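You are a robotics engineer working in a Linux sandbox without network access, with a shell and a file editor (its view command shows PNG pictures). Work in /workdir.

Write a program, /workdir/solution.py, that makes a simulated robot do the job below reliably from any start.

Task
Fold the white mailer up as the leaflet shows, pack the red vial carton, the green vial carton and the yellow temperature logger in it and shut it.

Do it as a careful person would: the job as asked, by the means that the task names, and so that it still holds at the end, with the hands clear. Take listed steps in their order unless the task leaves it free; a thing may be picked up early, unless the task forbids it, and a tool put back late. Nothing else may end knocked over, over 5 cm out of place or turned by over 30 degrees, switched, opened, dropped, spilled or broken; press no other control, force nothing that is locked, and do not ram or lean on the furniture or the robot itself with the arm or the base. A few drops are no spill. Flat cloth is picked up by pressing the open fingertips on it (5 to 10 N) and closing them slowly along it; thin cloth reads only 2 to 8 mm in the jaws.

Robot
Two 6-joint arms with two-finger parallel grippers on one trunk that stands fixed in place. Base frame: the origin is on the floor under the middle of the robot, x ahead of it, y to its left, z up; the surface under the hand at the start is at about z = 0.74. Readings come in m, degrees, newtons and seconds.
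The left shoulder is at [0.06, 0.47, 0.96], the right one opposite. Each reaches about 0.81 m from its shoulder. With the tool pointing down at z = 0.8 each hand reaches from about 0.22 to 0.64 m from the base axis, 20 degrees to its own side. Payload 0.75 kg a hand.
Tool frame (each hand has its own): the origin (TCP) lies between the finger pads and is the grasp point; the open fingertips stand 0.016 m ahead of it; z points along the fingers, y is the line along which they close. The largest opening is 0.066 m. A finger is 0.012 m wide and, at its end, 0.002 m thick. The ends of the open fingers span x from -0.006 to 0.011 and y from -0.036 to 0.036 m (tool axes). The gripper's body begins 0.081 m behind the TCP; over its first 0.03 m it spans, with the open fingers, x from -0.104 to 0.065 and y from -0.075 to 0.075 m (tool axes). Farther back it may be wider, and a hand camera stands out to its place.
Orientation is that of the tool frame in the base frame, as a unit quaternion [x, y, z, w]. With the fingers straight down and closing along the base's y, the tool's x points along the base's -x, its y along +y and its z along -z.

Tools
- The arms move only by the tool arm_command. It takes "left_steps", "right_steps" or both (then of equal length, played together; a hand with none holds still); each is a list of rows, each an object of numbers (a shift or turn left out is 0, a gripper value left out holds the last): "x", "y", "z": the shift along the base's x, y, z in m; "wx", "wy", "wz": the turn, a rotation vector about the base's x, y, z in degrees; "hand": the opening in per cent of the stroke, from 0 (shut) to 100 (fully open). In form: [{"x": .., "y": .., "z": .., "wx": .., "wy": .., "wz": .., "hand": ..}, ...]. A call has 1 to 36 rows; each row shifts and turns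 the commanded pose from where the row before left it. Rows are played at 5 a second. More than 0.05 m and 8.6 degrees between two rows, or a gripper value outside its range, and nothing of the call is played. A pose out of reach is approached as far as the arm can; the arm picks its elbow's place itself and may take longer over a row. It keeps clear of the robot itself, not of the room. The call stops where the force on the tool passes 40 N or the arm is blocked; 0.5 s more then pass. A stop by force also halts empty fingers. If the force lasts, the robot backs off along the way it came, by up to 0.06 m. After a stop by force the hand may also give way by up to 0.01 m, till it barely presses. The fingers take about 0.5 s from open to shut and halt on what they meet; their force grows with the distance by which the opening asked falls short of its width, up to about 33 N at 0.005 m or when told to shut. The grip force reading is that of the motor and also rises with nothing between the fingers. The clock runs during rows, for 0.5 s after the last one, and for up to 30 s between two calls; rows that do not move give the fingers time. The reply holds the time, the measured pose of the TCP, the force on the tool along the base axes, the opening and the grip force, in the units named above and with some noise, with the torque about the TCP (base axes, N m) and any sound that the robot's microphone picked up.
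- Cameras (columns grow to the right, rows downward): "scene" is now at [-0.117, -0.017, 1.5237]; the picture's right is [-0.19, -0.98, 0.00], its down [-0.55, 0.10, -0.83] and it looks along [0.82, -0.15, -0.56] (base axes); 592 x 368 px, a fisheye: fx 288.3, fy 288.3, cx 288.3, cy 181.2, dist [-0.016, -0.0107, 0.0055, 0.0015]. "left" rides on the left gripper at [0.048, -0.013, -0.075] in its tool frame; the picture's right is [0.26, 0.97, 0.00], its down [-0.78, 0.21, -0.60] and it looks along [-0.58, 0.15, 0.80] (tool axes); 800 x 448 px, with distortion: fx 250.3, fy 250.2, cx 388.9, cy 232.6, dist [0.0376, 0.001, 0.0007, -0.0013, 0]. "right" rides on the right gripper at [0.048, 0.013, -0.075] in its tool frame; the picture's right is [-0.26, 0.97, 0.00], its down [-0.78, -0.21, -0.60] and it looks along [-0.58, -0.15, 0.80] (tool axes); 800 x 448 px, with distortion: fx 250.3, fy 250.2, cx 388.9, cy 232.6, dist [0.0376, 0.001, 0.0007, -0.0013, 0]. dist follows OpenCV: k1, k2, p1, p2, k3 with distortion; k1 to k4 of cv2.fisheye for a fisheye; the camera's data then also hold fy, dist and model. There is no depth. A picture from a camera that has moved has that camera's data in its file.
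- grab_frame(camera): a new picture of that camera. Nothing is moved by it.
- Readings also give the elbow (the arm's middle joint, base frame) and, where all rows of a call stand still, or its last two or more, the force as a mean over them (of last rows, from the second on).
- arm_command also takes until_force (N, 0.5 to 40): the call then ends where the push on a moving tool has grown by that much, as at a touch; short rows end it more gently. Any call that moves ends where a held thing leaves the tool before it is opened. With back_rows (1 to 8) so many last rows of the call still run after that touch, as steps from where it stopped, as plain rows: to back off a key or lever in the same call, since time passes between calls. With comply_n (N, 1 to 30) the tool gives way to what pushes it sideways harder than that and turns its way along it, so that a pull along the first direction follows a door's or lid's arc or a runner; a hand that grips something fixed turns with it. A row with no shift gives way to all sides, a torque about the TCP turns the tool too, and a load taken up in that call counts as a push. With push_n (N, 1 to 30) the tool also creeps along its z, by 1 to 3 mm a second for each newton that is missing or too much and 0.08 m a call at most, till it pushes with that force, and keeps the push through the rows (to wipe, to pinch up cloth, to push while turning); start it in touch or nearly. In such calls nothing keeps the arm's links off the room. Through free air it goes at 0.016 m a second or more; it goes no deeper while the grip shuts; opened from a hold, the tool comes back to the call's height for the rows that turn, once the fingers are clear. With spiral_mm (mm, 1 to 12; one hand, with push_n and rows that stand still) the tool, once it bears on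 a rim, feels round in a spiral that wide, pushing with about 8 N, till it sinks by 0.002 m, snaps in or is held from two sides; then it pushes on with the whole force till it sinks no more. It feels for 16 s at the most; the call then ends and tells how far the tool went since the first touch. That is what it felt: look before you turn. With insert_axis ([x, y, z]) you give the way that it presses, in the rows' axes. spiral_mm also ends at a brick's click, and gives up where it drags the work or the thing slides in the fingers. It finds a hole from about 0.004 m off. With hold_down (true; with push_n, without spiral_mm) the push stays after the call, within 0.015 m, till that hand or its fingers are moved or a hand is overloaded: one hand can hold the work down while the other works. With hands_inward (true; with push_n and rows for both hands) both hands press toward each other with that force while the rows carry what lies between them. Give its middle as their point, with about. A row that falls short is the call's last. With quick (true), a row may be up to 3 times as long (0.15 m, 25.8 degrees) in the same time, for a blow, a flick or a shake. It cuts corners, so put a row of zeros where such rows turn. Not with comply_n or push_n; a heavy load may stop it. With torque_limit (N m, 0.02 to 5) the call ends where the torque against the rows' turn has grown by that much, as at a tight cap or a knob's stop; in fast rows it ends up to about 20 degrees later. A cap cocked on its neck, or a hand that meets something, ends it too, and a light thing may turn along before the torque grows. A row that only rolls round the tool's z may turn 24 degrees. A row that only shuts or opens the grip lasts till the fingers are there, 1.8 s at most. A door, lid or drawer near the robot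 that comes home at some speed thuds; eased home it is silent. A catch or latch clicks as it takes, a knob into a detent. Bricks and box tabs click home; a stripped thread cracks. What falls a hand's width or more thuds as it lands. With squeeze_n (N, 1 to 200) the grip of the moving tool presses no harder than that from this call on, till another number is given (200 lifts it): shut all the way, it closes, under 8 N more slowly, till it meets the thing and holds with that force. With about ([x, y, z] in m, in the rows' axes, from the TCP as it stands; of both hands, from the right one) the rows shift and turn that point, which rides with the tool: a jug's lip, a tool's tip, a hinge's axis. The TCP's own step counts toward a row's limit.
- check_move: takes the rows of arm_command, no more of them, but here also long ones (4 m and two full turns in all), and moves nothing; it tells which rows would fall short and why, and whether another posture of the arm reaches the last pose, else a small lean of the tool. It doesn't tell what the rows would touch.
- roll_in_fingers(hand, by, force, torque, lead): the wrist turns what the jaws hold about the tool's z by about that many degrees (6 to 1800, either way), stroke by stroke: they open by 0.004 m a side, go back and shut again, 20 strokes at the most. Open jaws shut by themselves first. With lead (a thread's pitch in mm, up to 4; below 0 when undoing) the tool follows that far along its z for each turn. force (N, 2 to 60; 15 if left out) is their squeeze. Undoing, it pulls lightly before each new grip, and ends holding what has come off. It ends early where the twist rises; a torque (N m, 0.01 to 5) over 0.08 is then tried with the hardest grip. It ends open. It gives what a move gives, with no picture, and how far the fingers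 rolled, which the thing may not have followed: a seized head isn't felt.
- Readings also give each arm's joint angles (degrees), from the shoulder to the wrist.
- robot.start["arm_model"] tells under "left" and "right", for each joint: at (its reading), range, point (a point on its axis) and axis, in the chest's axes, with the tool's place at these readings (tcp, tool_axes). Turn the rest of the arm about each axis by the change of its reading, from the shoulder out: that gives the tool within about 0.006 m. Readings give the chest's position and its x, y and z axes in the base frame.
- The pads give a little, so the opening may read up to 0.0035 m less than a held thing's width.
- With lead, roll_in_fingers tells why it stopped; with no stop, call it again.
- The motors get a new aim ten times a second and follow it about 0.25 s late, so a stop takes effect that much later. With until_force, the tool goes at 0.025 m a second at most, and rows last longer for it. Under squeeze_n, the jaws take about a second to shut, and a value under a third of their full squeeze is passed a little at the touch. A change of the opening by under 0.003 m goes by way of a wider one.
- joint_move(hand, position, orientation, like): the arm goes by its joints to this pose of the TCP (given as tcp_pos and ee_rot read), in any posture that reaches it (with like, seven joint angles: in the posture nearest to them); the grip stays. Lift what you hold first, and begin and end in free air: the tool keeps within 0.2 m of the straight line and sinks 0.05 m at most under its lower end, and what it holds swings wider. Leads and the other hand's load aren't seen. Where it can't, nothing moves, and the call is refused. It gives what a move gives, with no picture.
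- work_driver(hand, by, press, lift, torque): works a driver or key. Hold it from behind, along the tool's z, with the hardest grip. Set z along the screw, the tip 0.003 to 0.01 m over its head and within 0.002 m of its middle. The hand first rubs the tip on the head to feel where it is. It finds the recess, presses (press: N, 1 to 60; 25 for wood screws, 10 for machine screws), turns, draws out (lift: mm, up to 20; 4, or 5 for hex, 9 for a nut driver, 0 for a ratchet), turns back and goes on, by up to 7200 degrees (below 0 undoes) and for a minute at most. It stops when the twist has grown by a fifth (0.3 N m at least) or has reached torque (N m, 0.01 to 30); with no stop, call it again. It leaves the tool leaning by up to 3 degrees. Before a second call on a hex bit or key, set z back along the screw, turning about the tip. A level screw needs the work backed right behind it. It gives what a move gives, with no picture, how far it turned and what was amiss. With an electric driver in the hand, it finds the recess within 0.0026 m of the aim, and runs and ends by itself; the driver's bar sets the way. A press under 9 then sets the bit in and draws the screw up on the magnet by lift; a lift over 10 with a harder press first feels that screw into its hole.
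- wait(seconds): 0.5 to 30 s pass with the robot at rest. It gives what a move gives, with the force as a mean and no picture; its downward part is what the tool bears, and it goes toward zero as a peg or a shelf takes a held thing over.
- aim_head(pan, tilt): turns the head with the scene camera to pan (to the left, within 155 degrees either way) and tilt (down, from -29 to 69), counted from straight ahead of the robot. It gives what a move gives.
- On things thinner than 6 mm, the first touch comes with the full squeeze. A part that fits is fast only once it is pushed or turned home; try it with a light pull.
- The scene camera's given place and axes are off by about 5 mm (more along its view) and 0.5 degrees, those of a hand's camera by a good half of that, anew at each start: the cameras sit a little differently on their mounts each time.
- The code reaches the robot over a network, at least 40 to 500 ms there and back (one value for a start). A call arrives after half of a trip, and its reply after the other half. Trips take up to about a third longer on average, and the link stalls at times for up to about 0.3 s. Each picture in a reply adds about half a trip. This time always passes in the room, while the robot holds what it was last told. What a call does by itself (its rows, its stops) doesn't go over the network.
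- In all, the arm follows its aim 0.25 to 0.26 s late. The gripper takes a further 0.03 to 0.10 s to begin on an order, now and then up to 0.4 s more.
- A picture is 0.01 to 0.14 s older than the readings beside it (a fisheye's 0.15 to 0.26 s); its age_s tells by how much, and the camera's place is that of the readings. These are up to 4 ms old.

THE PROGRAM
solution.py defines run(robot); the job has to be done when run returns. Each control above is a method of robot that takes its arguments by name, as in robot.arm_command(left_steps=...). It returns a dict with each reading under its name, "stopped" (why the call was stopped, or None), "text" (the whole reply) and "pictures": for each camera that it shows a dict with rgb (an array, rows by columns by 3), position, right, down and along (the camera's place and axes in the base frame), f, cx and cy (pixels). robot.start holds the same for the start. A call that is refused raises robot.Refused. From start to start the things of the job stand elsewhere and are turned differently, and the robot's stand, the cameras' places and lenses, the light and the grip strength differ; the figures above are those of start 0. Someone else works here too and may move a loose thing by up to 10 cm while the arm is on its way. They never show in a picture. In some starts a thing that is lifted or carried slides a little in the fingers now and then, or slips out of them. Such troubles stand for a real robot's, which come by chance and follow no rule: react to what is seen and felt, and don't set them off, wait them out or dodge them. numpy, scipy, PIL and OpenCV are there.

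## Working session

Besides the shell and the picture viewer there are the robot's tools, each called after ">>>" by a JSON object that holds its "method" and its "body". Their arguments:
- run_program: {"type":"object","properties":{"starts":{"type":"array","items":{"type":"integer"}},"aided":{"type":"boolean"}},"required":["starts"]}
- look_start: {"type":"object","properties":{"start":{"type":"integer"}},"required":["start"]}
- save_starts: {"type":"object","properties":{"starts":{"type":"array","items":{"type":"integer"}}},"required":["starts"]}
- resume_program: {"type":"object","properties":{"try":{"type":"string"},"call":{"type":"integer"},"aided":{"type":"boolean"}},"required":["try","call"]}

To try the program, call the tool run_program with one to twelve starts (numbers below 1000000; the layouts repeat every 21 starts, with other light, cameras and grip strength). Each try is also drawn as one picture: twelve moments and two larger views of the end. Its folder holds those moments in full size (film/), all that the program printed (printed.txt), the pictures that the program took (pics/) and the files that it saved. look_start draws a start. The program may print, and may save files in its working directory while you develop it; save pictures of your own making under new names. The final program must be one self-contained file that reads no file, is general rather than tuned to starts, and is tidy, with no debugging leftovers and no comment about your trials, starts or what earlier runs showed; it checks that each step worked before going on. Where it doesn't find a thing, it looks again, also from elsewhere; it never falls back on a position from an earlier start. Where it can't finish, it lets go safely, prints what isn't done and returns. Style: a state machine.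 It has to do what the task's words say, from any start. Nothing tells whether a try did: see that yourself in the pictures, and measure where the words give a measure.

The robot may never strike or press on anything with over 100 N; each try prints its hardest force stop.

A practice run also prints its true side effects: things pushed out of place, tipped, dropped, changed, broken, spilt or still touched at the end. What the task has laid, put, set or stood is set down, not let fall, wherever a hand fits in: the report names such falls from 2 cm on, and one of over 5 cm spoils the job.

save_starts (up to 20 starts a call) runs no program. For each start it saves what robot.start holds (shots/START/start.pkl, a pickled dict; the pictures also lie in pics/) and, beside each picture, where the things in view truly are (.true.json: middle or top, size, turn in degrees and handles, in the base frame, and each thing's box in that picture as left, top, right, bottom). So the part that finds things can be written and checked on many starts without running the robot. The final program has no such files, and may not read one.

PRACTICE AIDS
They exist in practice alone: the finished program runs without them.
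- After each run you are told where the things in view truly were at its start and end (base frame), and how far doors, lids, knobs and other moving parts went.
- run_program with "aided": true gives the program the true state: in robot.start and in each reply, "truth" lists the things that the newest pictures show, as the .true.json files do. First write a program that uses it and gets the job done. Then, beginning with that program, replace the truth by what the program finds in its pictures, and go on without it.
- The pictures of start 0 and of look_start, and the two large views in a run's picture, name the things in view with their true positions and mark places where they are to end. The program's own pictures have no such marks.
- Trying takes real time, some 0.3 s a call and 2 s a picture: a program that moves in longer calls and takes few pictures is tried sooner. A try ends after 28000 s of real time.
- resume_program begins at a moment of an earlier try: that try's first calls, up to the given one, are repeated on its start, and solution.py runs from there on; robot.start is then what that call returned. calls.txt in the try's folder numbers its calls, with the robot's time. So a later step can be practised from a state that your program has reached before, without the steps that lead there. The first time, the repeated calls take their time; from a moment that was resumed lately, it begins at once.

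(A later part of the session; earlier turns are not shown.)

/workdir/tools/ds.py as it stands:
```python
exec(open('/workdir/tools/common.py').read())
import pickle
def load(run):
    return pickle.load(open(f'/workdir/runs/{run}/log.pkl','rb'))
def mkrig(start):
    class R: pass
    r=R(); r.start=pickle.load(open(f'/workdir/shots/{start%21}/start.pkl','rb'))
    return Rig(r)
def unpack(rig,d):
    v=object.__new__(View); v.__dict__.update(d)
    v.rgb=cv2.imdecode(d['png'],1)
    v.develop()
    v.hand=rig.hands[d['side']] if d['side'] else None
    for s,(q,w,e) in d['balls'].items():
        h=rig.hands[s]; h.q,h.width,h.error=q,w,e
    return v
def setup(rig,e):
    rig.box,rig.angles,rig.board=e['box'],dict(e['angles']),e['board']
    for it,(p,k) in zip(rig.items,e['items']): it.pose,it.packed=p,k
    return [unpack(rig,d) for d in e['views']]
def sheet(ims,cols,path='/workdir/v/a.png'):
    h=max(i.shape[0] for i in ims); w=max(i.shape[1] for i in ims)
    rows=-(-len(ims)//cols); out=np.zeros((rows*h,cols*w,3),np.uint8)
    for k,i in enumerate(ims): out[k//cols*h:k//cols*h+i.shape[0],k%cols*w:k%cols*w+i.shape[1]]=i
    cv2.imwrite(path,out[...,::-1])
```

```bash
cd /workdir && cat dev/rig.py
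```

```text
# ---------------------------------------------------------------- the arms

TIP = shift(0.0034, 0, 0.016)        # the middle of the fingertips, in the tool frame
STROKE = 0.066
PARKED = np.radians([15, 0, 95])      # the first three joints of an arm that is out of the way
# How far a joint's command has to lead it, going down and going up in angle.
LEAD = np.radians([[-0.2, -1.85, -0.65, -0.2, -0.35, -0.3], [0.2, 0.0, 0.05, 0.3, 0.3, 0.3]])
STIFFNESS = np.array([130.0, 170, 230, 15, 45, 12])      # of the joints, N m/rad
# Errors of one arm: joint offsets, the camera's turn on its mount, the shift of the hand, sag of two joints.
ERROR_SIGMA = np.r_[np.radians([1, 1.5, 1.5, 2, 2, 2]), np.radians([0.3] * 3), [0.0015] * 3, np.radians([1.5] * 2)]


FINGER_BALLS = np.array([(3, 1, 11, 6), (2, 5, -5, 11), (1, 9, -22, 16), (-1, 13, -45, 22), (-2, 14, -66, 26)]) / 1000
PALM_BALLS = np.array([(-8, y, -94, 30) for y in (-56, -28, 0, 28, 56)] + [(48, 0, -90, 36), (-80, 0, -120, 42)]
                      + [(0, 0, z, 42) for z in (-130, -170, -210)]) / 1000
DECK = np.array([(-0.3, -0.6, 0.78), (0.165, 0.6, 0.92)])      # the robot's own base, as a box
# Boxes that the arms keep out of: the base, the bench on the left and the wall on the right.
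SOLIDS = np.array([DECK, [(0.26, 0.435, 0.5), (1, 1, 0.905)], [(-1, -1, 0), (1, -0.61, 2)]])


def room_for(centres, radii):
    """How far balls stay from the solids."""
    return (np.linalg.norm(centres[:, None] - np.clip(centres[:, None], *SOLIDS.transpose(1, 0, 2)), axis=2).min(1) - radii).min()


def gripper_balls(tcp, width):
    finger = FINGER_BALLS + (0, width / 2, 0, 0)
    balls = np.vstack([finger, finger * (1, -1, 1, 1), PALM_BALLS])
    return apply(tcp, balls[:, :3]), balls[:, 3]


def aim(p, along, closing):
    """Fingertip pose: at p, the fingers pointing along a direction and closing along (about) another."""
    z = unit(along)
    y = unit(np.asarray(closing, float) - z * np.dot(closing, z))
    return frame(p, np.array([cross(y, z), y, z]).T)


def pose(p, along, closing, camera=(-1, 0, 0.3), span=0.0):
    """Fingertip pose with the camera on the side nearest to a direction.

    With span (the jaws' opening), p is the end of one pad and the other lies that far along closing."""
    T = aim(p, along, closing) @ shift(0, span / 2, 0)
    return T if T[:3, 0] @ camera > 0 else T @ turn(UP, 180)


def percent(width):
    return float(np.clip(100 * width / STROKE, 0, 100))


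class Hand:
    """One arm: its readings, its command, and how its true pose differs from the read one."""

    def __init__(self, side, start):
        self.side = side
        self.sign = 1 if side == 'left' else -1
        self.chain = Chain(start['arm_model'][side], frame(start['chest position'], np.array(start['chest axes']).T))
        self.error = np.zeros(len(ERROR_SIGMA))
        self.trim = 0.0       # by how much the hand was felt to be lower than the errors tell, about where it is now
        self.read(start)
        self.mount = inv(self.tcp) @ View(start['pictures'][side]).reported
        self.mount_read = self.mount
        self.opening = self.width
        self.bumps = []       # joint readings at which the arm has met something on a way
        self.stopped()

    def read(self, reply):
        self.tcp = frame(reply[self.side + '_tcp_pos'], Rotation.from_quat(reply[self.side + '_ee_rot']).as_matrix())
        self.q = self.chain.ik(self.tcp, np.radians(np.array(reply[self.side + '_joint angles'])[JOINTS]))[0]
        self.width = reply[self.side + '_gripper_width']
        self.force = np.array(reply[self.side + '_wrist_force'])

    def offsets(self, q, error):
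        _, points, axes = self.chain.links(q)
        lever = lambda j, k: cross(points[k] - points[j], (0, 0, -1)) @ axes[j]
        sag = [0, error[12] * (lever(1, 2) + 2 * lever(1, 5) - 1.2), error[13] * (3 * lever(2, 5) - 0.8), 0, 0, 0]
        return error[:6] + sag

    def true_tcp(self, q, error=None):
        error = self.error if error is None else error
        return shift(0, 0, -self.trim) @ self.chain.fk(q + self.offsets(q, error)) @ frame(error[9:12])

    def camera(self, q, error=None):
        error = self.error if error is None else error
        turned = rotm(error[6:9])
        tip = TIP[:3, 3]
        return self.true_tcp(q, error) @ frame(tip - turned @ tip, turned) @ self.mount

    @property
    def tip(self):
        """True pose of the fingertips."""
        return self.true_tcp(self.q) @ TIP

    @property
    def aimed(self):
        """Where the fingertips were last told to be."""
        return self.true_tcp(self.goal) @ TIP

    def balls(self, q):
        """Centres and radii of balls that fill the gripper and the forearm."""
        T, joints, _ = self.chain.links(q + self.error[:6])
        centres, radii = gripper_balls(T, self.width)
        return np.vstack([centres, np.linspace(joints[2], joints[4], 8)]), np.r_[radii, [0.04] * 8]

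    def joints_for(self, tip, q):
        """Joint readings at which the fingertips truly have this pose, and by how much that falls short."""
        q, miss = self.chain.ik(shift(0, 0, self.trim) @ tip @ inv(TIP) @ frame(-self.error[9:12]), q + self.error[:6])
        return q - self.offsets(q - self.error[:6], self.error), miss

    def trace(self, route, q):
        """Joint readings along a route from a first guess, or None where it cannot be followed."""
        out = [self.joints_for(route[0], q)[0]]
        for a, b in zip(route[:1] + route, route):
            d, angle = gap(a, b)
            for t in np.linspace(0, 1, int(max(d / 0.025, angle / 8)) + 2)[1:]:
                q, miss = self.joints_for(blend(a, b, t), out[-1])
                if miss > 0.002:
                    return None
                out.append(q)
        return np.array(out)

    def postures(self, tip):
        """The joint readings, one set for each way the wrist can lie, that give a fingertip pose."""
        for wrist in ((0, 70, 90), (0, -50, -90), (100, 50, 0), (-100, 50, 0), (0, 70, -90), (0, -50, 90)):
            q, miss = self.joints_for(tip, np.radians(np.r_[30, 30, 100, wrist]))
            if miss < 0.002:
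                other = q * (1, 1, 1, 1, -1, 1) - np.pi * np.sign(q) * (0, 0, 0, 1, 0, 1)
                return [q, self.joints_for(tip, other)[0]]
        return []

    def can_follow(self, route):
        return any(self.trace(route, q) is not None for q in self.postures(route[0]))

    def posture_for(self, route):
        """The joint readings at the start of a route from which it is followed best."""
        best, least = None, np.inf
        for q in self.postures(route[0]):
            path = self.trace(route, q)
            if path is not None:
                room = np.minimum(path - self.chain.limits[:, 0], self.chain.limits[:, 1] - path).min()
                room = min(room, np.abs(path[:, 4]).min() - 0.1)      # a straight wrist cannot steer
                cost = 10 * max(0, 0.3 - room) + 0.3 * np.abs(path[0] - self.q).sum() + 0.2 * np.abs(path[:, 3]).max()
                if cost < least:
                    best, least = path[0], cost
        if best is None:
            raise Trouble(f'the {self.side} hand cannot reach its work')
        return best

    def row_to(self, goal, lead):
        """The row (tool pose and opening) that commands these joint readings, with this lead over the friction."""
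        T, J = self.chain.jacobian(goal)
        load = J.T @ np.r_[self.push, cross(T[:3, :3] @ TIP[:3, 3], self.push)]
        self.goal, self.lead = goal, lead
        return {'pose': self.chain.fk(goal + lead + load / STIFFNESS)}

    def row_along(self, goal):
        return self.row_to(goal, np.clip(self.lead + 10 * (goal - self.goal), *LEAD))

    def stopped(self):
        self.command, self.goal, self.lead, self.push = self.tcp, self.q, np.zeros(6), np.zeros(3)


def split_long_rows(rows):
    """Cuts rows (hand -> list) that are longer than the robot takes into equal parts; gives each its pose."""
    out, last = {hand: [] for hand in rows}, {hand: hand.command for hand in rows}
    for both in zip(*rows.values()):
        goals = {hand: row.get('pose', last[hand]) for hand, row in zip(rows, both)}
        parts = 1 + int(max((gap(last[hand], goals[hand]) / np.array([0.049, 8.5])).max() for hand in rows))
        for hand, row in zip(rows, both):
            out[hand] += [dict(row, pose=blend(last[hand], goals[hand], (i + 1) / parts)) for i in range(parts)]
        last = goals
    return out


def as_steps(start, rows):
    """Rows in the robot's own form: each a shift and a turn from the one before."""
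    steps = []
    for before, row in zip([start] + [row['pose'] for row in rows], rows):
        change = np.r_[(row['pose'] - before)[:3, 3], np.degrees(rotv(row['pose'] @ inv(before)))]
        steps.append(dict(zip(('x', 'y', 'z', 'wx', 'wy', 'wz'), change.tolist())))
        if 'hand' in row:
            steps[-1]['hand'] = row['hand']
    return steps


class Rig:
    """Both arms and the cameras, and what is known of the things on the table."""

    def __init__(self, robot):
        self.robot = robot
        self.reply = robot.start
        self.hands = {side: Hand(side, robot.start) for side in SIDES}
        self.left, self.right = self.hands['left'], self.hands['right']
        self.heard = ''
        self.random = np.random.default_rng(0)
        self.head = np.eye(4)         # from the scene camera's reported pose to its true one
        self.box = None               # the mailer's pose
        self.angles = dict.fromkeys(CREASES, 0.0)
        self.board = None             # x of the foot of the leaflet
        self.items = [Item('red vial carton', (64, 32, 32), -40, 0, 15, 0.36),
                      Item('green vial carton', (64, 32, 32), 40, 135, 30, 0.25),
                      Item('yellow temperature logger', (60, 36, 18), 0, 54, 20, 0.55)]
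        self.locked = []              # the sides whose tabs are in the floor
        self.holder = None            # the hand that stands inside the mailer
        self.load = None              # the hand that carries a thing, the thing, where it was gripped, how high it goes

    def take(self, reply):
        self.reply = reply
        self.heard += ''.join(re.findall(r'heard: (.*)', reply['text']))
        for hand in self.hands.values():
            hand.read(reply)
        return reply

    def command(self, hand, T, q):
        """Goes to a tool pose by the joints; afterwards the commanded pose is known exactly."""
        self.take(self.robot.joint_move(hand=hand.side, position=T[:3, 3].tolist(),
                                        orientation=Rotation.from_matrix(T[:3, :3]).as_quat().tolist(),
                                        like=np.degrees(np.insert(q, 2, 0)).tolist()))
        hand.command = T

    def resume(self, hand, T):
        """Takes up a commanded pose again after a stop, which has left it at about the measured one."""
        try:
            self.command(hand, T, hand.q)
        except self.robot.Refused:
            hand.command = hand.tcp

    def jump(self, hand, q, halvings=3):
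        """Goes straight by the joints to these readings, in halves where the tool would swing wide."""
        path = np.array([hand.chain.fk(p)[:3, 3] for p in np.linspace(hand.q, q, 9)])
        swing = np.linalg.norm(path - np.linspace(path[0], path[-1], 9), axis=1).max()
        whole = not halvings or (swing < 0.12 and path[:, 2].min() > min(path[0, 2], path[-1, 2]) - 0.025)
        if whole:
            try:
                self.command(hand, hand.chain.fk(q), q)
            except self.robot.Refused as refusal:
                if not halvings:
                    raise Trouble(f'the {hand.side} arm cannot go there ({refusal})')
                whole = False
        if not whole:
            middles = [hand.q + t * (q - hand.q) for t in (0.5, 0.4, 0.6, 0.3, 0.7)]
            self.jump(hand, max(middles, key=lambda p: min(abs(p[4]), 0.25)), halvings - 1)
            return self.jump(hand, q, halvings - 1)
        if self.reply['stopped'] or np.abs(q - hand.q).max() > 0.5 or gap(hand.tcp, hand.command)[0] > 0.06:
            hand.stopped()
            hand.bumps = hand.bumps[-1:] + [hand.q]
            raise Trouble(f'the {hand.side} arm did not arrive')
        hand.goal, hand.lead, hand.push = hand.q, q - hand.q, np.zeros(3)

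    def other(self, hand):
        return self.right if hand is self.left else self.left

    def obstacles(self):
        """Points on everything that stands on the table."""
        board = np.stack(np.meshgrid(self.board, np.arange(-0.33, 0.22, 0.03), np.arange(0, 0.3, 0.03)), -1).reshape(-1, 3)
        return np.vstack([apply(self.box @ folded(name, self.angles), GRIDS[name]) for name in PANELS]
                         + [item.points() for item in self.items if item.pose is not None]
                         + [board + np.outer(board[:, 2], (0.2, 0, 0)) + TABLE * UP])

    def way_to(self, hand, goal, margin):
        """Joint readings to pass on a way to a goal that keeps a margin to everything; or None."""
        things, (others, sizes) = cKDTree(self.obstacles()), self.other(hand).balls(self.other(hand).q)

        def clearance(q):
            centres, radii = hand.balls(q)
            arm = (np.linalg.norm(centres[:, None] - others, axis=2) - sizes).min(1)
            return min((np.min([things.query(centres)[0], centres[:, 2] - TABLE, arm], 0) - radii).min(),
                       room_for(centres, radii) + 0.015, *(0.12 * np.abs(q - bump).max() for bump in hand.bumps))

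        ends = {tuple(q): clearance(q) for q in (hand.q, goal)}

        def free(a, b):
            for q in np.linspace(a, b, int(np.abs(b - a).max() / 0.04) + 3)[1:]:
                near_end = min(room - 0.002 + 1.7 * margin * np.abs(q - end).max() for end, room in ends.items())
                if clearance(q) < min(margin, near_end):
                    return False
            return True

        def near(q):
            moved = [shift(0, hand.sign * out, up) @ hand.chain.fk(q) @ shift(0, 0, -back)
                     for up, back, out in product((0, 0.08, 0.16, 0.24), (0, 0.1), (0, 0.1))]
            vias = [hand.chain.ik(T, q)[0] for T in moved[1:]] + [np.r_[PARKED, q[3:]]]
            vias += [np.clip(q + self.random.normal(0, 0.3, 6), *hand.chain.limits.T) for _ in range(15)]
            return [q] + [via for via in vias if free(q, via)]

        def length(way):
            return 0.3 * len(way) + np.abs(np.diff([hand.q, *way, goal], axis=0) * (2, 2, 2, 1, 1, 1)).max(1).sum()

        if free(hand.q, goal):
            return [goal]
        ways = [[a, *via, b] for a, b in product(near(hand.q), near(goal))
                for via in ([], [np.r_[PARKED, a[3:]], np.r_[PARKED, b[3:]]])]
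        for way in sorted(ways, key=length):
            if all(free(a, b) for a, b in zip(way, way[1:])):
                return [b for a, b in zip([hand.q, *way], [*way, goal]) if np.abs(a - b).max() > 1e-3]
        return None

    def go(self, hand, goal):
        ways = (self.way_to(hand, goal, margin) for margin in (0.035, 0.025, 0.015, 0.008))
        way = next(filter(None, ways), None)
        if way is None:
            raise Trouble(f'the {hand.side} hand finds no free way')
        for q in way:
            self.jump(hand, q)

    def watch(self, hand):
        """Takes a hand to where its camera overlooks the mailer from the side."""
        x, y = np.clip(self.box[:2, 3] + (0, hand.sign * 0.29), (0.33, -0.36), (0.4, 0.25))
        place = pose((x, hand.sign * max(abs(y), 0.22), 0.95), (0.05, -hand.sign * 0.88, -0.47), (1, 0, 0), UP)
        if gap(hand.tip, place)[0] > 0.03 or gap(hand.tip, place)[1] > 8:
            self.travel(hand, [place], STROKE)

    def travel(self, hand, route, opening=None):
        """Goes through free air to the start of a route, in the posture that suits all of it."""
        if np.hypot(*(route[0] - hand.tip)[:2, 3]) > 0.07:
            hand.trim = 0.0
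        q = hand.posture_for(route)
        if opening is not None and opening < hand.width - 0.002:
            self.grip({hand: opening})
        self.go(hand, q)
        if opening is not None and opening > hand.width + 0.002:
            self.grip({hand: opening})

    def play(self, rows, **options):
        """Plays rows for one or both hands."""
        rows = split_long_rows(rows)
        while count := min(36, *map(len, rows.values())):
            steps = {hand.side + '_steps': as_steps(hand.command, part[:count]) for hand, part in rows.items()}
            reply = self.take(self.robot.arm_command(**steps, **options))
            why = reply['stopped'] or ('out of reach' if 'out of reach' in reply['text'] else '')
            slipped = re.search(r'row (\d+).*held thing left', why)
            if why and (self.load or not slipped):
                for hand in self.hands.values():
                    if reply['stopped'] or f'{hand.side} hand out of reach' in reply['text']:
                        hand.stopped()
                raise Trouble(re.split('[;]| [(]the', why)[0])
            count = int(slipped[1]) if slipped else count
            for hand, part in rows.items():
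                hand.command, rows[hand] = part[count - 1]['pose'], part[count:]
            if slipped:     # card that gives way in the jaws counts as a thing that has left them
                for hand in self.hands.values():
                    self.resume(hand, hand.command)

    def move(self, paths, speed=0.12, spin=30, opening=None, push=None, settle=0, **options):
        """Takes the fingertips along paths (hand -> pose or list of poses, of equal lengths)."""
        paths = {hand: [hand.aimed] + (path if isinstance(path, list) else [path]) for hand, path in paths.items()}
        legs = len(next(iter(paths.values()))) - 1
        cost = [max(max(d / speed, a / spin) for d, a in (gap(path[i], path[i + 1]) for path in paths.values()))
                for i in range(legs)]
        clock = np.r_[0, np.cumsum(np.array(cost) + 1e-6)]
        count = int(np.ceil(clock[-1] * 5))
        goals = {hand: [] for hand in paths}
        for hand, path in paths.items():
            q = hand.goal
            for t in np.arange(1, count + 1) * clock[-1] / count:
                i = min(np.searchsorted(clock, t) - 1, legs - 1)
                q, miss = hand.joints_for(blend(path[i], path[i + 1], (t - clock[i]) / (clock[i + 1] - clock[i])), q)
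                if miss > 0.003:
                    raise Trouble(f'the {hand.side} hand cannot reach {np.round(path[i + 1][:3, 3], 3)}')
                goals[hand].append(q)
        rows = {hand: [] for hand in paths}
        for hand in paths:
            before, after = hand.push, np.array((push or {}).get(hand, (0, 0, 0)), float)
            for i, q in enumerate(goals[hand]):
                hand.push = before + (after - before) * min(1, (i + 1) / min(count, 3))
                rows[hand].append(hand.row_along(q))
        for hand, width in (opening or {}).items():
            told = before = hand.opening
            for i, row in enumerate(rows[hand]):
                now = before + (width - before) * (i + 1) / count
                if i + 1 == count or min(abs(now - told), abs(width - now)) > 0.0035:
                    row['hand'], told = percent(now), now
            hand.opening = width
        self.play(rows, **options)
        self.settle(list(paths), settle)

    def follow(self, hand, steps):
        """One row for each (fingertip pose, push)."""
        rows = []
        for tip, push in steps:
            hand.push = np.array(push, float)
            rows.append(hand.row_along(hand.joints_for(tip, hand.goal)[0]))
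        self.play({hand: rows})

    def stroke(self, hand, keys, speed=0.04, spin=30):
        """Takes one hand through (fingertip pose, opening, push) keys, all three changing together."""
        rows, last, told = [], (hand.aimed, hand.opening, hand.push), hand.opening
        for key in keys:
            d, angle = gap(last[0], key[0])
            count = max(1, round(5 * max((d + abs(key[1] - last[1]) / 2) / speed, angle / spin)))
            for t in np.arange(1, count + 1) / count:
                q, miss = hand.joints_for(blend(last[0], key[0], t), hand.goal)
                if miss > 0.003:
                    raise Trouble(f'the {hand.side} hand cannot reach {np.round(key[0][:3, 3], 3)}')
                hand.push = (1 - t) * np.array(last[2], float) + t * np.array(key[2], float)
                rows.append(hand.row_along(q))
                width = (1 - t) * last[1] + t * key[1]
                if abs(width - told) > 0.0032 or (width == 0 < told):
                    rows[-1]['hand'], told = percent(width), width
            last = key
        hand.opening = told
        self.play({hand: rows})

    def settle(self, hands, tries=2, within=0.001):
        """Corrects for what the friction has left between goal and reading."""
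        for _ in range(tries):
            rows = {}
            for hand in hands:
                off = gap(hand.tip, hand.aimed)
                if off[0] > within or off[1] > 1.0:
                    e = hand.goal - hand.q
                    edge = np.where(e > 0, np.maximum(LEAD[1], hand.lead), np.minimum(LEAD[0], hand.lead))
                    near = np.abs(edge - hand.lead) < np.radians(0.25)
                    lead = np.where(near, hand.lead + e, edge)
                    lead = np.where(np.abs(e) < np.radians(0.07), hand.lead, lead)
                    rows[hand] = [hand.row_to(hand.goal, np.clip(lead, LEAD[0] - 0.015, LEAD[1] + 0.015)), {}]
            if not rows:
                return
            self.play(rows)

    def grip(self, widths, **options):
        for hand, width in widths.items():
            hand.opening = width
        self.play({hand: [{'hand': percent(width)}, {}] for hand, width in widths.items()}, **options)

    def look(self, hand=None):
        """A picture from a hand (with the camera's true pose) or from the head."""
        name = hand.side if hand else 'scene'
        reply = self.robot.grab_frame(camera=name)
        view = View(reply['pictures'][name])
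        view.hand = hand
        if hand:
            view.q = hand.chain.ik(view.reported @ inv(hand.mount_read), hand.q)[0]
            view.pose = hand.camera(view.q)
            view.opening = hand.width
        else:
            view.pose = self.head @ view.reported
        return view
```

```bash
cd /workdir && cat tools/tq.sh tools/tr.sh && cat t/provoke.py && bash tools/tq.sh 102_start74 530 556 "watch\|travel\|back_off" | cut -c1-260; ls runs/102_start74 runs/102_start74/pics | head -40; sed -n 1,200p dev/debug.py | grep -n "def \|class "
```

```text
#!/bin/bash
/workdir/tools/tr.sh $1 $2 $3 300 | grep -v "${4:-XXXX}" | sed 's/ \(Ltop\|Rtop\|Linner\|Rinner\)[:=][-+0-9]*//g; s/ \[\(red\|green\|yellow\)[^]]*\]//g' | cut -c1-170
#!/bin/bash
# tr.sh RUN_START FROM TO : compact trace between calls
awk -v a=$2 -v b=$3 '{ if ($1 ~ /^[0-9]+$/) n=$1; if (n>=a && n<=b) print }' /workdir/runs/$1/trace.txt | grep -v "watch/travel\|travel/grip\|^[0-9]* [a-z_/]*$" | sed 's/ (the readings.*//; s/the commanded pose is now the measured one//' | cut -c1-${4:-170}

_seat, ONCE = seat_lid, []
def seat_lid(rig, hand):
    if ONCE: return _seat(rig, hand)
    ONCE.append(1)
    rig.stroke(hand, lid_keys(rig, hand, ENTER[:2]))
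    rig.grip({hand: STROKE})
    rig.move({hand: off_lid(hand.aimed)})
    rig.angles.update(lid=65, tuck=105)
530 lock_side/lift_side L -0,239,70 off -0,-1,-0 F 2,-2,4 w0.0 Louter=30
  #42 q0.76 box 384,-39,-3 moved 0,0,-0 Louter=30 ERR 4,-2,-0.9 
534 lock_side/roll_side L 1,99,78 off 1,2,-4 F -9,9,3 w0.0 Louter=84
535 lock_side/roll_side L -0,76,46 off -0,-1,2 F -8,8,4 w41.9 Louter=90
536 lock_side/roll_side L 7,77,31 off 7,-2,18 F -14,26,20 w35.1 R -0,-26,5 off -1,-1,-0 F -1,-2,20 w39.6
537 lock_side/roll_side L 8,83,31 off 8,-9,13 F 15,-21,4 w20.0
538 roll_side/grip R -1,-26,5 off -1,-0,-0 F -2,-2,21 w39.6
539 roll_side/grip L 7,83,31 off 7,-9,13 F 16,-21,4 w19.8 R -1,-26,5 off -2,-0,-0 F -1,-1,20 w39.6
540 lock_side/roll_side L 7,83,31 off 7,-9,16 F 6,-9,26 w19.8
541 lock_side/roll_side L 7,83,31 off 7,-9,18 F 1,-2,26 w20.1 R -1,-26,5 off -1,-0,-0 F -0,1,21 w39.6
542 lock_side/roll_side
543 lock_side/roll_side L 7,83,30 off -0,-0,-4 F 12,-13,-4 w19.9
544 roll_side/grip L 7,83,30 off -0,-0,-4 F 7,-9,-4 w24.3
545 lock_side/roll_side L -1,82,52 off -1,2,-8 F 9,-7,-6 w41.2 Louter=80
546 lock_side/roll_side L -1,77,44 off -1,0,-1 F -9,9,6 w41.8 Louter=84
547 lock_side/roll_side L 8,78,30 off 8,-1,17 F -16,29,19 w34.3 R 0,-27,4 off -1,-1,-1 F -1,-5,21 w39.6 Louter=88
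548 lock_side/roll_side L 9,85,31 off 9,-7,13 F 14,-17,4 w15.1 R -0,-26,5 off -1,-1,-0 F -1,-2,20 w39.6
549 roll_side/grip L 9,85,31 off 9,-7,13 F 13,-15,4 w13.0
550 roll_side/grip L 8,86,31 off 8,-6,13 F 12,-16,4 w12.5
551 lock_side/roll_side L 8,86,29 off 8,-6,14 F 8,-9,20 w12.6
552 lock_side/roll_side L 8,86,27 off 8,-6,14 F 3,-2,23 w12.6 R -0,-26,5 off -1,-1,-0 F 0,-1,19 w39.6
553 lock_side/roll_side L 8,86,25 off 8,-6,13 F -6,8,24 w12.6
554 lock_side/roll_side L 7,87,25 off -0,1,-4 F -5,5,-6 w8.8 Louter=90
555 roll_side/grip L 11,87,26 off 3,0,-3 F -6,6,-4 w23.9
556 lock_side/roll_side L -2,82,53 off -2,1,-7 F 10,-9,-6 w38.0
runs/102_start74:
calls.txt
ck_0.pkl
ck_110.pkl
ck_19.pkl
ck_215.pkl
ck_272.pkl
ck_336.pkl
ck_393.pkl
ck_434.pkl
ck_487.pkl
ck_561.pkl
ck_594.pkl
ck_630.pkl
ck_660.pkl
ck_700.pkl
ck_731.pkl
ck_780.pkl
film
film.png
log.pkl
pics
printed.txt
solution.py
trace.txt

runs/102_start74/pics:
000_left.json
000_left.png
000_right.json
000_right.png
000_scene.json
000_scene.png
006_scene.json
006_scene.png
008_left.json
008_left.png
011_left.json
011_left.png
013_left.json
22:def true_state(since):
41:def where():
49:class Counted:
50:    def __init__(s, robot): s._r = robot; s.n = 0; s.start = robot.start; s.Refused = robot.Refused; s.rig = None
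51:    def __getattr__(s, k):
53:        def g(**kw):
64:def note(text, loud=False):
70:def take(rig, reply):
88:def look(rig, hand=None):
92:def row_to(hand, goal, lead):
98:def pack_view(v):
103:def entry(rig, kind, views, **more):
109:def true_item(item):
114:def track(rig, views, loose=()):
128:def sight_item(rig, item, hand):
130:    def spy(h=None): looks.append(Rig.look(rig, h)); return looks[-1]
141:def calibrate(hands, seen, box):
147:def place_across(rig, item, view):
153:def trouble_init(s, *a):
159:class _P(pickle.Pickler):
160:    def persistent_id(s, o):
163:    def reducer_override(s, o):
169:class Stop(BaseException): pass
172:def enter(rig, name, troubled):
181:def run(robot):
188:            class U(pickle.Unpickler):
189:                def persistent_load(s, n): return c if n == 'ROBOT' else globals()[n]
```

```bash
cd /workdir && cp solution.py old/solution102.py && cat > solution.py <<'E'
def run(robot):
    for c in ('scene', 'left', 'right'):
        robot.grab_frame(camera=c)
    r = robot.wait(seconds=0.5)
    print(r['text'])
E
sed -n 535,542p runs/102_start74/calls.txt | cut -c1-200
```

```text
535 735.9 s arm_command
536 738.0 s arm_command
537 739.4 s arm_command
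538 740.5 s arm_command
539 741.5 s arm_command
540 742.6 s arm_command
541 743.6 s arm_command
542 744.7 s arm_command
```

>>> {"method": "resume_program", "body": {"try": "102_start74", "call": 536, "aided": true}}

```text
start 74: the program ran to its end; ended at 740 s after 4 calls; force stops 0; side effects: mailer is still touched; mailer left inner is still touched; picture: runs/103_start74/film.png
truly, at the start (base frame, m): white mailer middle [0.29, -0.01, 0.741], turned -104.0 degrees; red vial carton middle [0.209, 0.269, 0.756], turned -80.0 degrees; white mailer inside top [0.294, -0.011, 0.743], turned -104.0 degrees; green vial carton middle [0.331, 0.273, 0.756], turned -120.0 degrees; yellow temperature logger middle [0.456, -0.373, 0.749], turned -79.0 degrees; white mailer right lid wing middle [0.43, -0.152, 0.741], turned to 0.0 degrees (shut 90.0, open 0.0); white mailer right back ear middle [0.344, -0.14, 0.741], turned to 0.0 degrees (shut 90.0, open 0.0); white mailer right outer wall middle [0.26, -0.131, 0.741], turned to -0.0 degrees (shut 90.0, open 0.0); white mailer right wall top middle [0.252, -0.165, 0.741], turned to 0.0 degrees (shut 90.0, open 0.0); white mailer lid middle [0.454, -0.05, 0.741], turned to -0.0 degrees (shut 90.0, open 0.0); white mailer back wall middle [0.373, -0.03, 0.741], turned to -0.0 degrees (shut 90.0, open 0.0); white mailer right inner wall middle [0.244, -0.199, 0.741], turned to 0.0 degrees (shut 90.0, open 0.0); white mailer left wall top middle [0.328, 0.145, 0.741], turned to 0.0 degrees (shut 90.0, open 0.0); white mailer left outer wall middle [0.319, 0.111, 0.741], turned to -0.0 degrees (shut 90.0, open 0.0); white mailer tuck flap middle [0.532, -0.069, 0.741], turned to -0.0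 degrees (shut 90.0, open 0.0); white mailer left inner wall middle [0.336, 0.179, 0.741], turned to 0.0 degrees (shut 90.0, open 0.0)
truly, at the end (base frame, m): white mailer middle [0.381, -0.038, 0.741], turned -92.0 degrees; red vial carton middle [0.251, 0.314, 0.756], turned -1.0 degrees; white mailer inside top [0.385, -0.038, 0.743], turned -92.0 degrees; green vial carton middle [0.506, 0.324, 0.756], turned -89.0 degrees; yellow temperature logger middle [0.512, -0.399, 0.749], turned -89.0 degrees; white mailer left inner wall middle [0.383, 0.032, 0.777], turned to 49.3 degrees (shut 90.0, open 0.0); white mailer left outer wall middle [0.384, 0.055, 0.773], turned to 89.8 degrees (shut 90.0, open 0.0); white mailer left wall top middle [0.384, 0.052, 0.804], turned to 98.3 degrees (shut 90.0, open 0.0); white mailer right inner wall middle [0.378, -0.124, 0.775], turned to 99.6 degrees (shut 90.0, open 0.0); white mailer front wall middle [0.328, -0.036, 0.773], turned to 91.0 degrees (shut 90.0, open 0.0); white mailer back wall middle [0.436, -0.04, 0.773], turned to 87.7 degrees (shut 90.0, open 0.0); white mailer right wall top middle [0.378, -0.128, 0.805], turned to 79.7 degrees (shut 90.0, open 0.0); white mailer left lid wing middle [0.478, 0.064, 0.842], turned to 2.9 degrees (shut 90.0, open 0.0); white mailer lid middle [0.475, -0.041, 0.841], turned to -43.1 degrees (shut 90.0, open 0.0); white mailer right lid wing middle [0.471, -0.146, 0.842], turned to 1.0 degrees (shut 90.0, open 0.0); white mailer tuck flap middle [0.532, -0.043, 0.897], turned to -0.9 degrees (shut 90.0, open 0.0)
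truly, parts that move: white mailer right lid wing turns from 90 (shut) to 0 (open) degrees: 0 at the start, 0 to 3.5 on the way, 1 at the end; white mailer right back ear turns from 90 (shut) to 0 (open) degrees: 0 at the start, -73.7 to 172 on the way, 89.5 at the end; white mailer right outer wall turns from 90 (shut) to 0 (open) degrees: -0 at the start, -0.7 to 90.3 on the way, 89.6 at the end; white mailer right wall top turns from 90 (shut) to 0 (open) degrees: 0 at the start, -0.2 to 97.9 on the way, 79.7 at the end; white mailer lid turns from 90 (shut) to 0 (open) degrees: -0 at the start, -89.9 to 0.8 on the way, -43.1 at the end; white mailer back wall turns from 90 (shut) to 0 (open) degrees: -0 at the start, -0 to 161.8 on the way, 87.7 at the end; white mailer right inner wall turns from 90 (shut) to 0 (open) degrees: 0 at the start, 0 to 110.6 on the way, 99.6 at the end; white mailer left wall top turns from 90 (shut) to 0 (open) degrees: 0 at the start, -0.1 to 98.6 on the way, 98.3 at the end
time: 739.7
left_tcp_pos: [0.3953, 0.0455, 0.7861]
left_ee_rot: [-0.002, 1.0, 0.021, -0.016]
left_wrist_force: [-12.3, 23.4, 19.7]
left_mean force: [-13.79, 24.27, 19.45]
left_ft_torque: [-2.33, -0.24, -0.33]
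left_gripper_width: 0.0351
left_grasp_force: 0.5
left_joint angles: [51.7, 52.1, 0.0, 59.8, 0.0, 71.1, 52.0]
left_elbow: [0.229, 0.2578, 1.0988]
right_tcp_pos: [0.3796, -0.0684, 0.7594]
right_ee_rot: [0.749, 0.65, 0.087, -0.092]
right_wrist_force: [-0.9, -3.7, 19.1]
right_mean force: [-1.41, -3.36, 20.09]
right_ft_torque: [1.3, 0.58, 0.06]
right_gripper_width: 0.0398
right_grasp_force: 0.1
right_joint angles: [47.9, 41.5, 0.0, 88.4, 14.7, 39.7, 135.5]
right_elbow: [0.2201, -0.291, 1.1443]
chest position: [-0.0008, 0.0003, 0.9599]
chest axes: [[1.0, 0.0, 0.0006], [0.0, 1.0, -0.0003], [-0.0006, 0.0003, 1.0]]
head pan, tilt: [0.0, 48.0]
```

View /workdir/runs/103_start74/film.png

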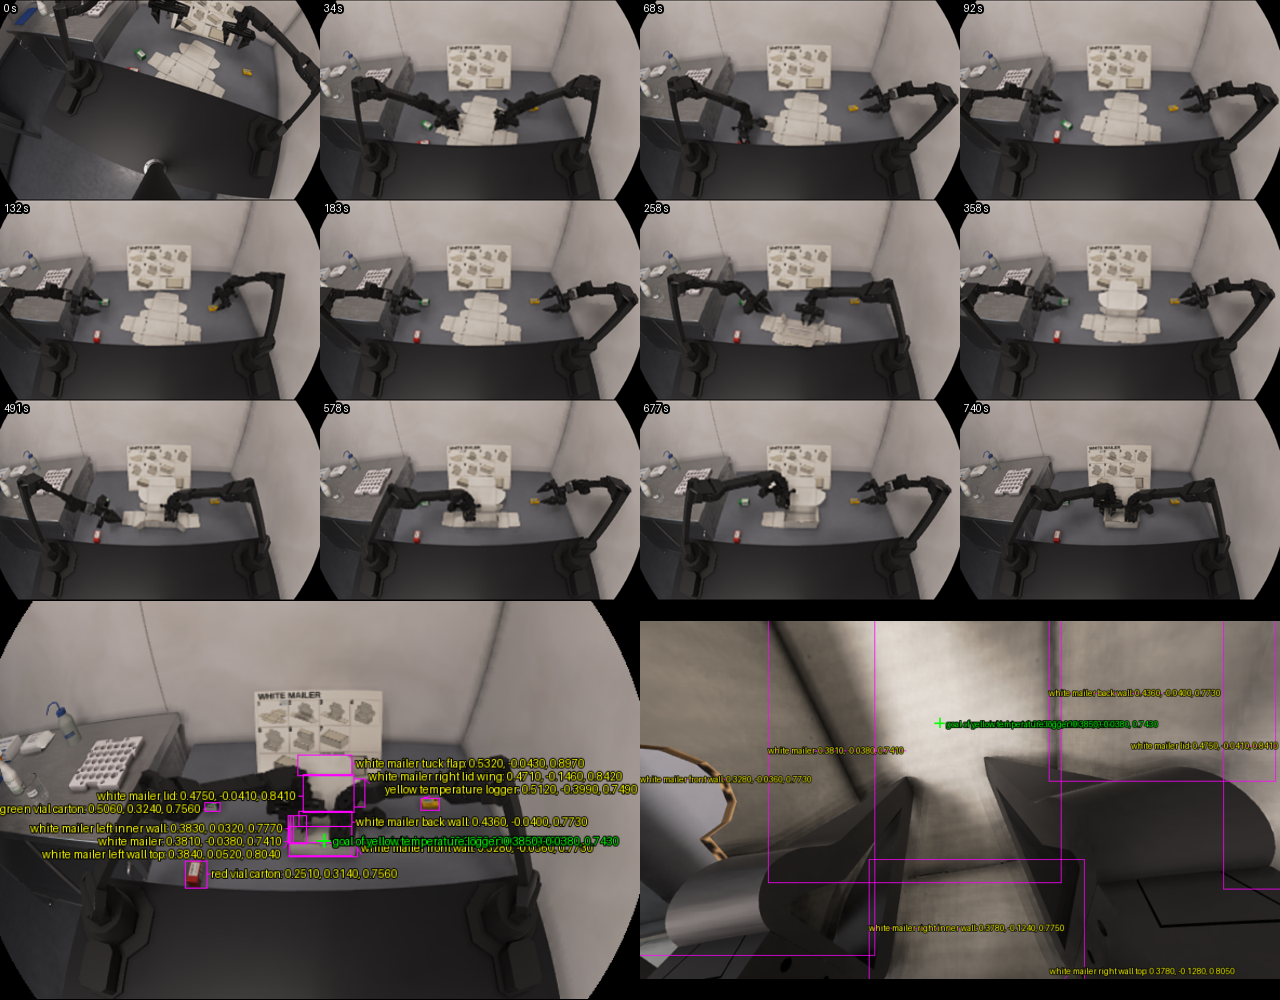

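```bash
cd /workdir && ls runs/103_start74/* && cat tools/mont.py
```

```text
runs/103_start74/calls.txt
runs/103_start74/film.png
runs/103_start74/printed.txt
runs/103_start74/solution.py

runs/103_start74/film:
00_0s.png
01_34s.png
02_68s.png
03_92s.png
04_132s.png
05_183s.png
06_258s.png
07_358s.png
08_491s.png
09_578s.png
10_677s.png
11_740s.png

runs/103_start74/pics:
591_scene.json
591_scene.png
592_left.json
592_left.png
593_right.json
593_right.png
import cv2,numpy as np,glob,sys,os
# usage: mont.py rundir pattern/list cols scale
d=sys.argv[1]; sel=sys.argv[2]; cols=int(sys.argv[3]); sc=float(sys.argv[4])
f=sorted(glob.glob(d+'/pics/*.png'))
f=[n for n in f if not os.path.basename(n).startswith('000')]
if sel!='all':
    if sel in('left','right','scene'): f=[n for n in f if sel in os.path.basename(n)]
    else: f=[f[i] for i in eval(sel)]
W,H=int(800*sc),int(448*sc); a=[]
for n in f:
    im=cv2.imread(n)
    if 'scene' in n: im=im[120:300,140:460]
    else: im=im[::-1,::-1]
    im=cv2.resize(im,(W,H),interpolation=cv2.INTER_AREA if im.shape[1]>W else cv2.INTER_CUBIC)
    cv2.putText(im,os.path.basename(n)[:-4],(3,14),0,0.5,(0,255,255),1); a.append(im)
while len(a)%cols: a.append(a[0]*0)
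cv2.imwrite('v/a.png',np.vstack([np.hstack(a[i:i+cols]) for i in range(0,len(a),cols)]))
```

```bash
cd /workdir && python3 -c "
import cv2,numpy as np
d='runs/103_start74/pics/'
s=cv2.imread(d+'591_scene.png')[130:270,200:400]; s=cv2.resize(s,(640,448),interpolation=cv2.INTER_CUBIC)
s=(255*(s/255.)**0.6).astype('uint8')
l=cv2.imread(d+'592_left.png'); l=(255*(l/255.)**0.6).astype('uint8')
cv2.imwrite('v/a.png',np.hstack([s,l]))"
cat tools/ck.py
```

```text
exec(open('/workdir/tools/ds.py').read())
def ck(path):
    class U(pickle.Unpickler):
        def persistent_load(s, n): return None if n == 'ROBOT' else globals()[n]
    return U(open('/workdir/runs/'+path+'.pkl','rb')).load()[1]
```

View /workdir/v/a.png

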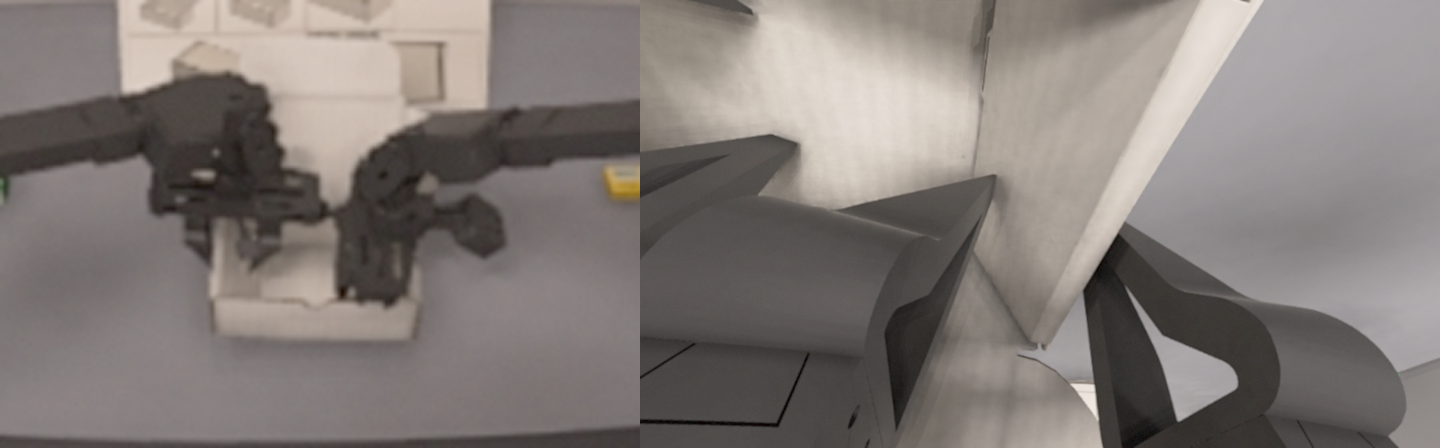

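```bash
cd /workdir; for s in 69 72 74 76 80 82; do echo == $s; grep "roll_side" runs/102_start$s/trace.txt | grep -v "grip\|travel" | awk '{print}' | grep "off [-0-9]*,[-0-9]*,\([5-9]\|1[0-9]\)" | cut -c1-130 | head -8; done
```

```text
== 69
562 lock_side/roll_side L 7,77,29 off 7,-2,16 F -14,25,18 w35.0 R -0,-27,3 off -1,-1,-2 F -1,-3,24 w40.1 Linner=50 Ltop=98 Lfe=89
563 lock_side/roll_side L 8,84,29 off 8,-8,11 F 17,-23,3 w19.9 R -0,-27,3 off -1,-1,-2 F -0,-1,27 w40.1 Linner=74 Ltop=90 Louter=8
566 lock_side/roll_side L 8,84,29 off 8,-8,14 F 11,-16,21 w19.8
568 lock_side/roll_side L 8,84,28 off 8,-8,16 F 1,-3,25 w19.9
573 lock_side/roll_side L 7,79,27 off 7,0,15 F -14,25,18 w34.7 R -0,-27,3 off -0,-1,-2 F 0,-2,22 w40.1 Linner=69 Ltop=83 Louter=88
574 lock_side/roll_side L 8,89,27 off 8,-3,9 F 10,-12,4 w8.8 R 0,-27,3 off -0,-1,-2 F -1,-2,26 w40.1 Linner=110 Ltop=70 Louter=90
577 lock_side/roll_side L 8,89,26 off 8,-3,11 F 4,-4,18 w9.0 Linner=99 Ltop=81
== 72
523 lock_side/roll_side L 8,77,29 off 8,-2,17 F -14,25,18 w35.2 R -0,-28,3 off -1,-1,-2 F -1,-4,23 w40.1 Linner=51
524 lock_side/roll_side L 8,83,30 off 8,-9,12 F 16,-24,4 w19.3 Linner=76 Ltop=88 Lbe=89
528 lock_side/roll_side L 6,84,28 off 6,-8,15 F -4,3,24 w18.2
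529 lock_side/roll_side L 7,84,27 off 7,-8,15 F 6,-10,25 w18.6
534 lock_side/roll_side L 10,84,24 off 10,5,11 F -12,27,17 w35.1 R -0,-28,3 off -1,-1,-2 F -2,-4,23 w40.2 Linner=79 Ltop=81 Louter
535 lock_side/roll_side L 8,89,23 off 8,-3,5 F 18,-22,-1 w8.1 R -1,-27,3 off -1,-0,-2 F -1,-2,25 w40.2 back=88 Linner=106 Ltop=74
== 74
536 lock_side/roll_side L 7,77,31 off 7,-2,18 F -14,26,20 w35.1 R -0,-26,5 off -1,-1,-0 F -1,-2,20 w39.6 Linner=50
537 lock_side/roll_side L 8,83,31 off 8,-9,13 F 15,-21,4 w20.0 Ltop=91 Linner=72
540 lock_side/roll_side L 7,83,31 off 7,-9,16 F 6,-9,26 w19.8
541 lock_side/roll_side L 7,83,31 off 7,-9,18 F 1,-2,26 w20.1 R -1,-26,5 off -1,-0,-0 F -0,1,21 w39.6
547 lock_side/roll_side L 8,78,30 off 8,-1,17 F -16,29,19 w34.3 R 0,-27,4 off -1,-1,-1 F -1,-5,21 w39.6 Ltop=86 Louter=88 Linner=6
548 lock_side/roll_side L 9,85,31 off 9,-7,13 F 14,-17,4 w15.1 R -0,-26,5 off -1,-1,-0 F -1,-2,20 w39.6 Ltop=76 Linner=94
551 lock_side/roll_side L 8,86,29 off 8,-6,14 F 8,-9,20 w12.6
552 lock_side/roll_side L 8,86,27 off 8,-6,14 F 3,-2,23 w12.6 R -0,-26,5 off -1,-1,-0 F 0,-1,19 w39.6
== 76
504 lock_side/roll_side L 8,77,29 off 8,-2,16 F -13,24,19 w33.9 R -1,-28,3 off -0,-2,-2 F 0,-3,26 w40.0 Linner=51
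505 lock_side/roll_side L 9,88,29 off 9,-4,11 F 15,-17,6 w8.4 R -0,-29,4 off 0,-2,-1 F -2,-2,26 w39.9 Ltop=70 Linner=110
510 lock_side/roll_side L 9,88,28 off 9,-4,16 F -3,4,29 w8.5 Ltop=77 Linner=103
515 lock_side/roll_side L 9,85,20 off 9,6,8 F -8,23,15 w34.7 R 1,-30,3 off 1,-3,-2 F -2,-6,26 w39.9 [white 383,-44,1,-93,0]
== 80
535 lock_side/roll_side L 8,82,22 off 8,3,9 F -12,24,15 w34.8 R 1,-29,2 off 2,-3,-3 F -1,-4,23 w39.7 Ltop=98 Linner=61 Louter=89 L
540 lock_side/roll_side L 5,89,20 off 5,-3,7 F 7,-9,18 w8.9 Ltop=80 Linner=100
== 82
502 lock_side/roll_side L -1,39,1 off -1,0,-4 F 0,-0,21 w39.6 R 2,-89,18 off 2,3,5 F 4,5,21 w8.7 Rtop=80 Rinner=100
551 lock_side/roll_side L 6,77,27 off 6,-2,14 F -15,26,18 w35.3 R -1,-27,5 off 1,0,0 F -2,-7,19 w40.2 Linner=48 Ltop=98 Louter=90
552 lock_side/roll_side L 7,85,28 off 7,-7,10 F 14,-20,3 w20.1 R -0,-27,5 off 1,0,0 F -2,-4,20 w40.5 Linner=75 Ltop=89
555 lock_side/roll_side L 7,86,27 off 7,-6,12 F -3,4,19 w19.7 R -1,-26,6 off 1,1,1 F -2,-3,18 w40.5
556 lock_side/roll_side L 7,86,27 off 7,-6,14 F -4,7,26 w19.7
557 lock_side/roll_side L 7,86,25 off 7,-6,13 F 1,-2,27 w20.0 Linner=77
562 lock_side/roll_side L 7,79,26 off 7,0,14 F -12,25,16 w35.2 R -0,-26,6 off 1,1,1 F -1,-5,18 w40.4 Linner=66 Ltop=82 Louter=89
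563 lock_side/roll_side L 8,89,26 off 8,-3,8 F 15,-19,2 w13.0 R -0,-26,6 off 1,1,1 F -1,-3,19 w40.4 Linner=103 Ltop=71
```

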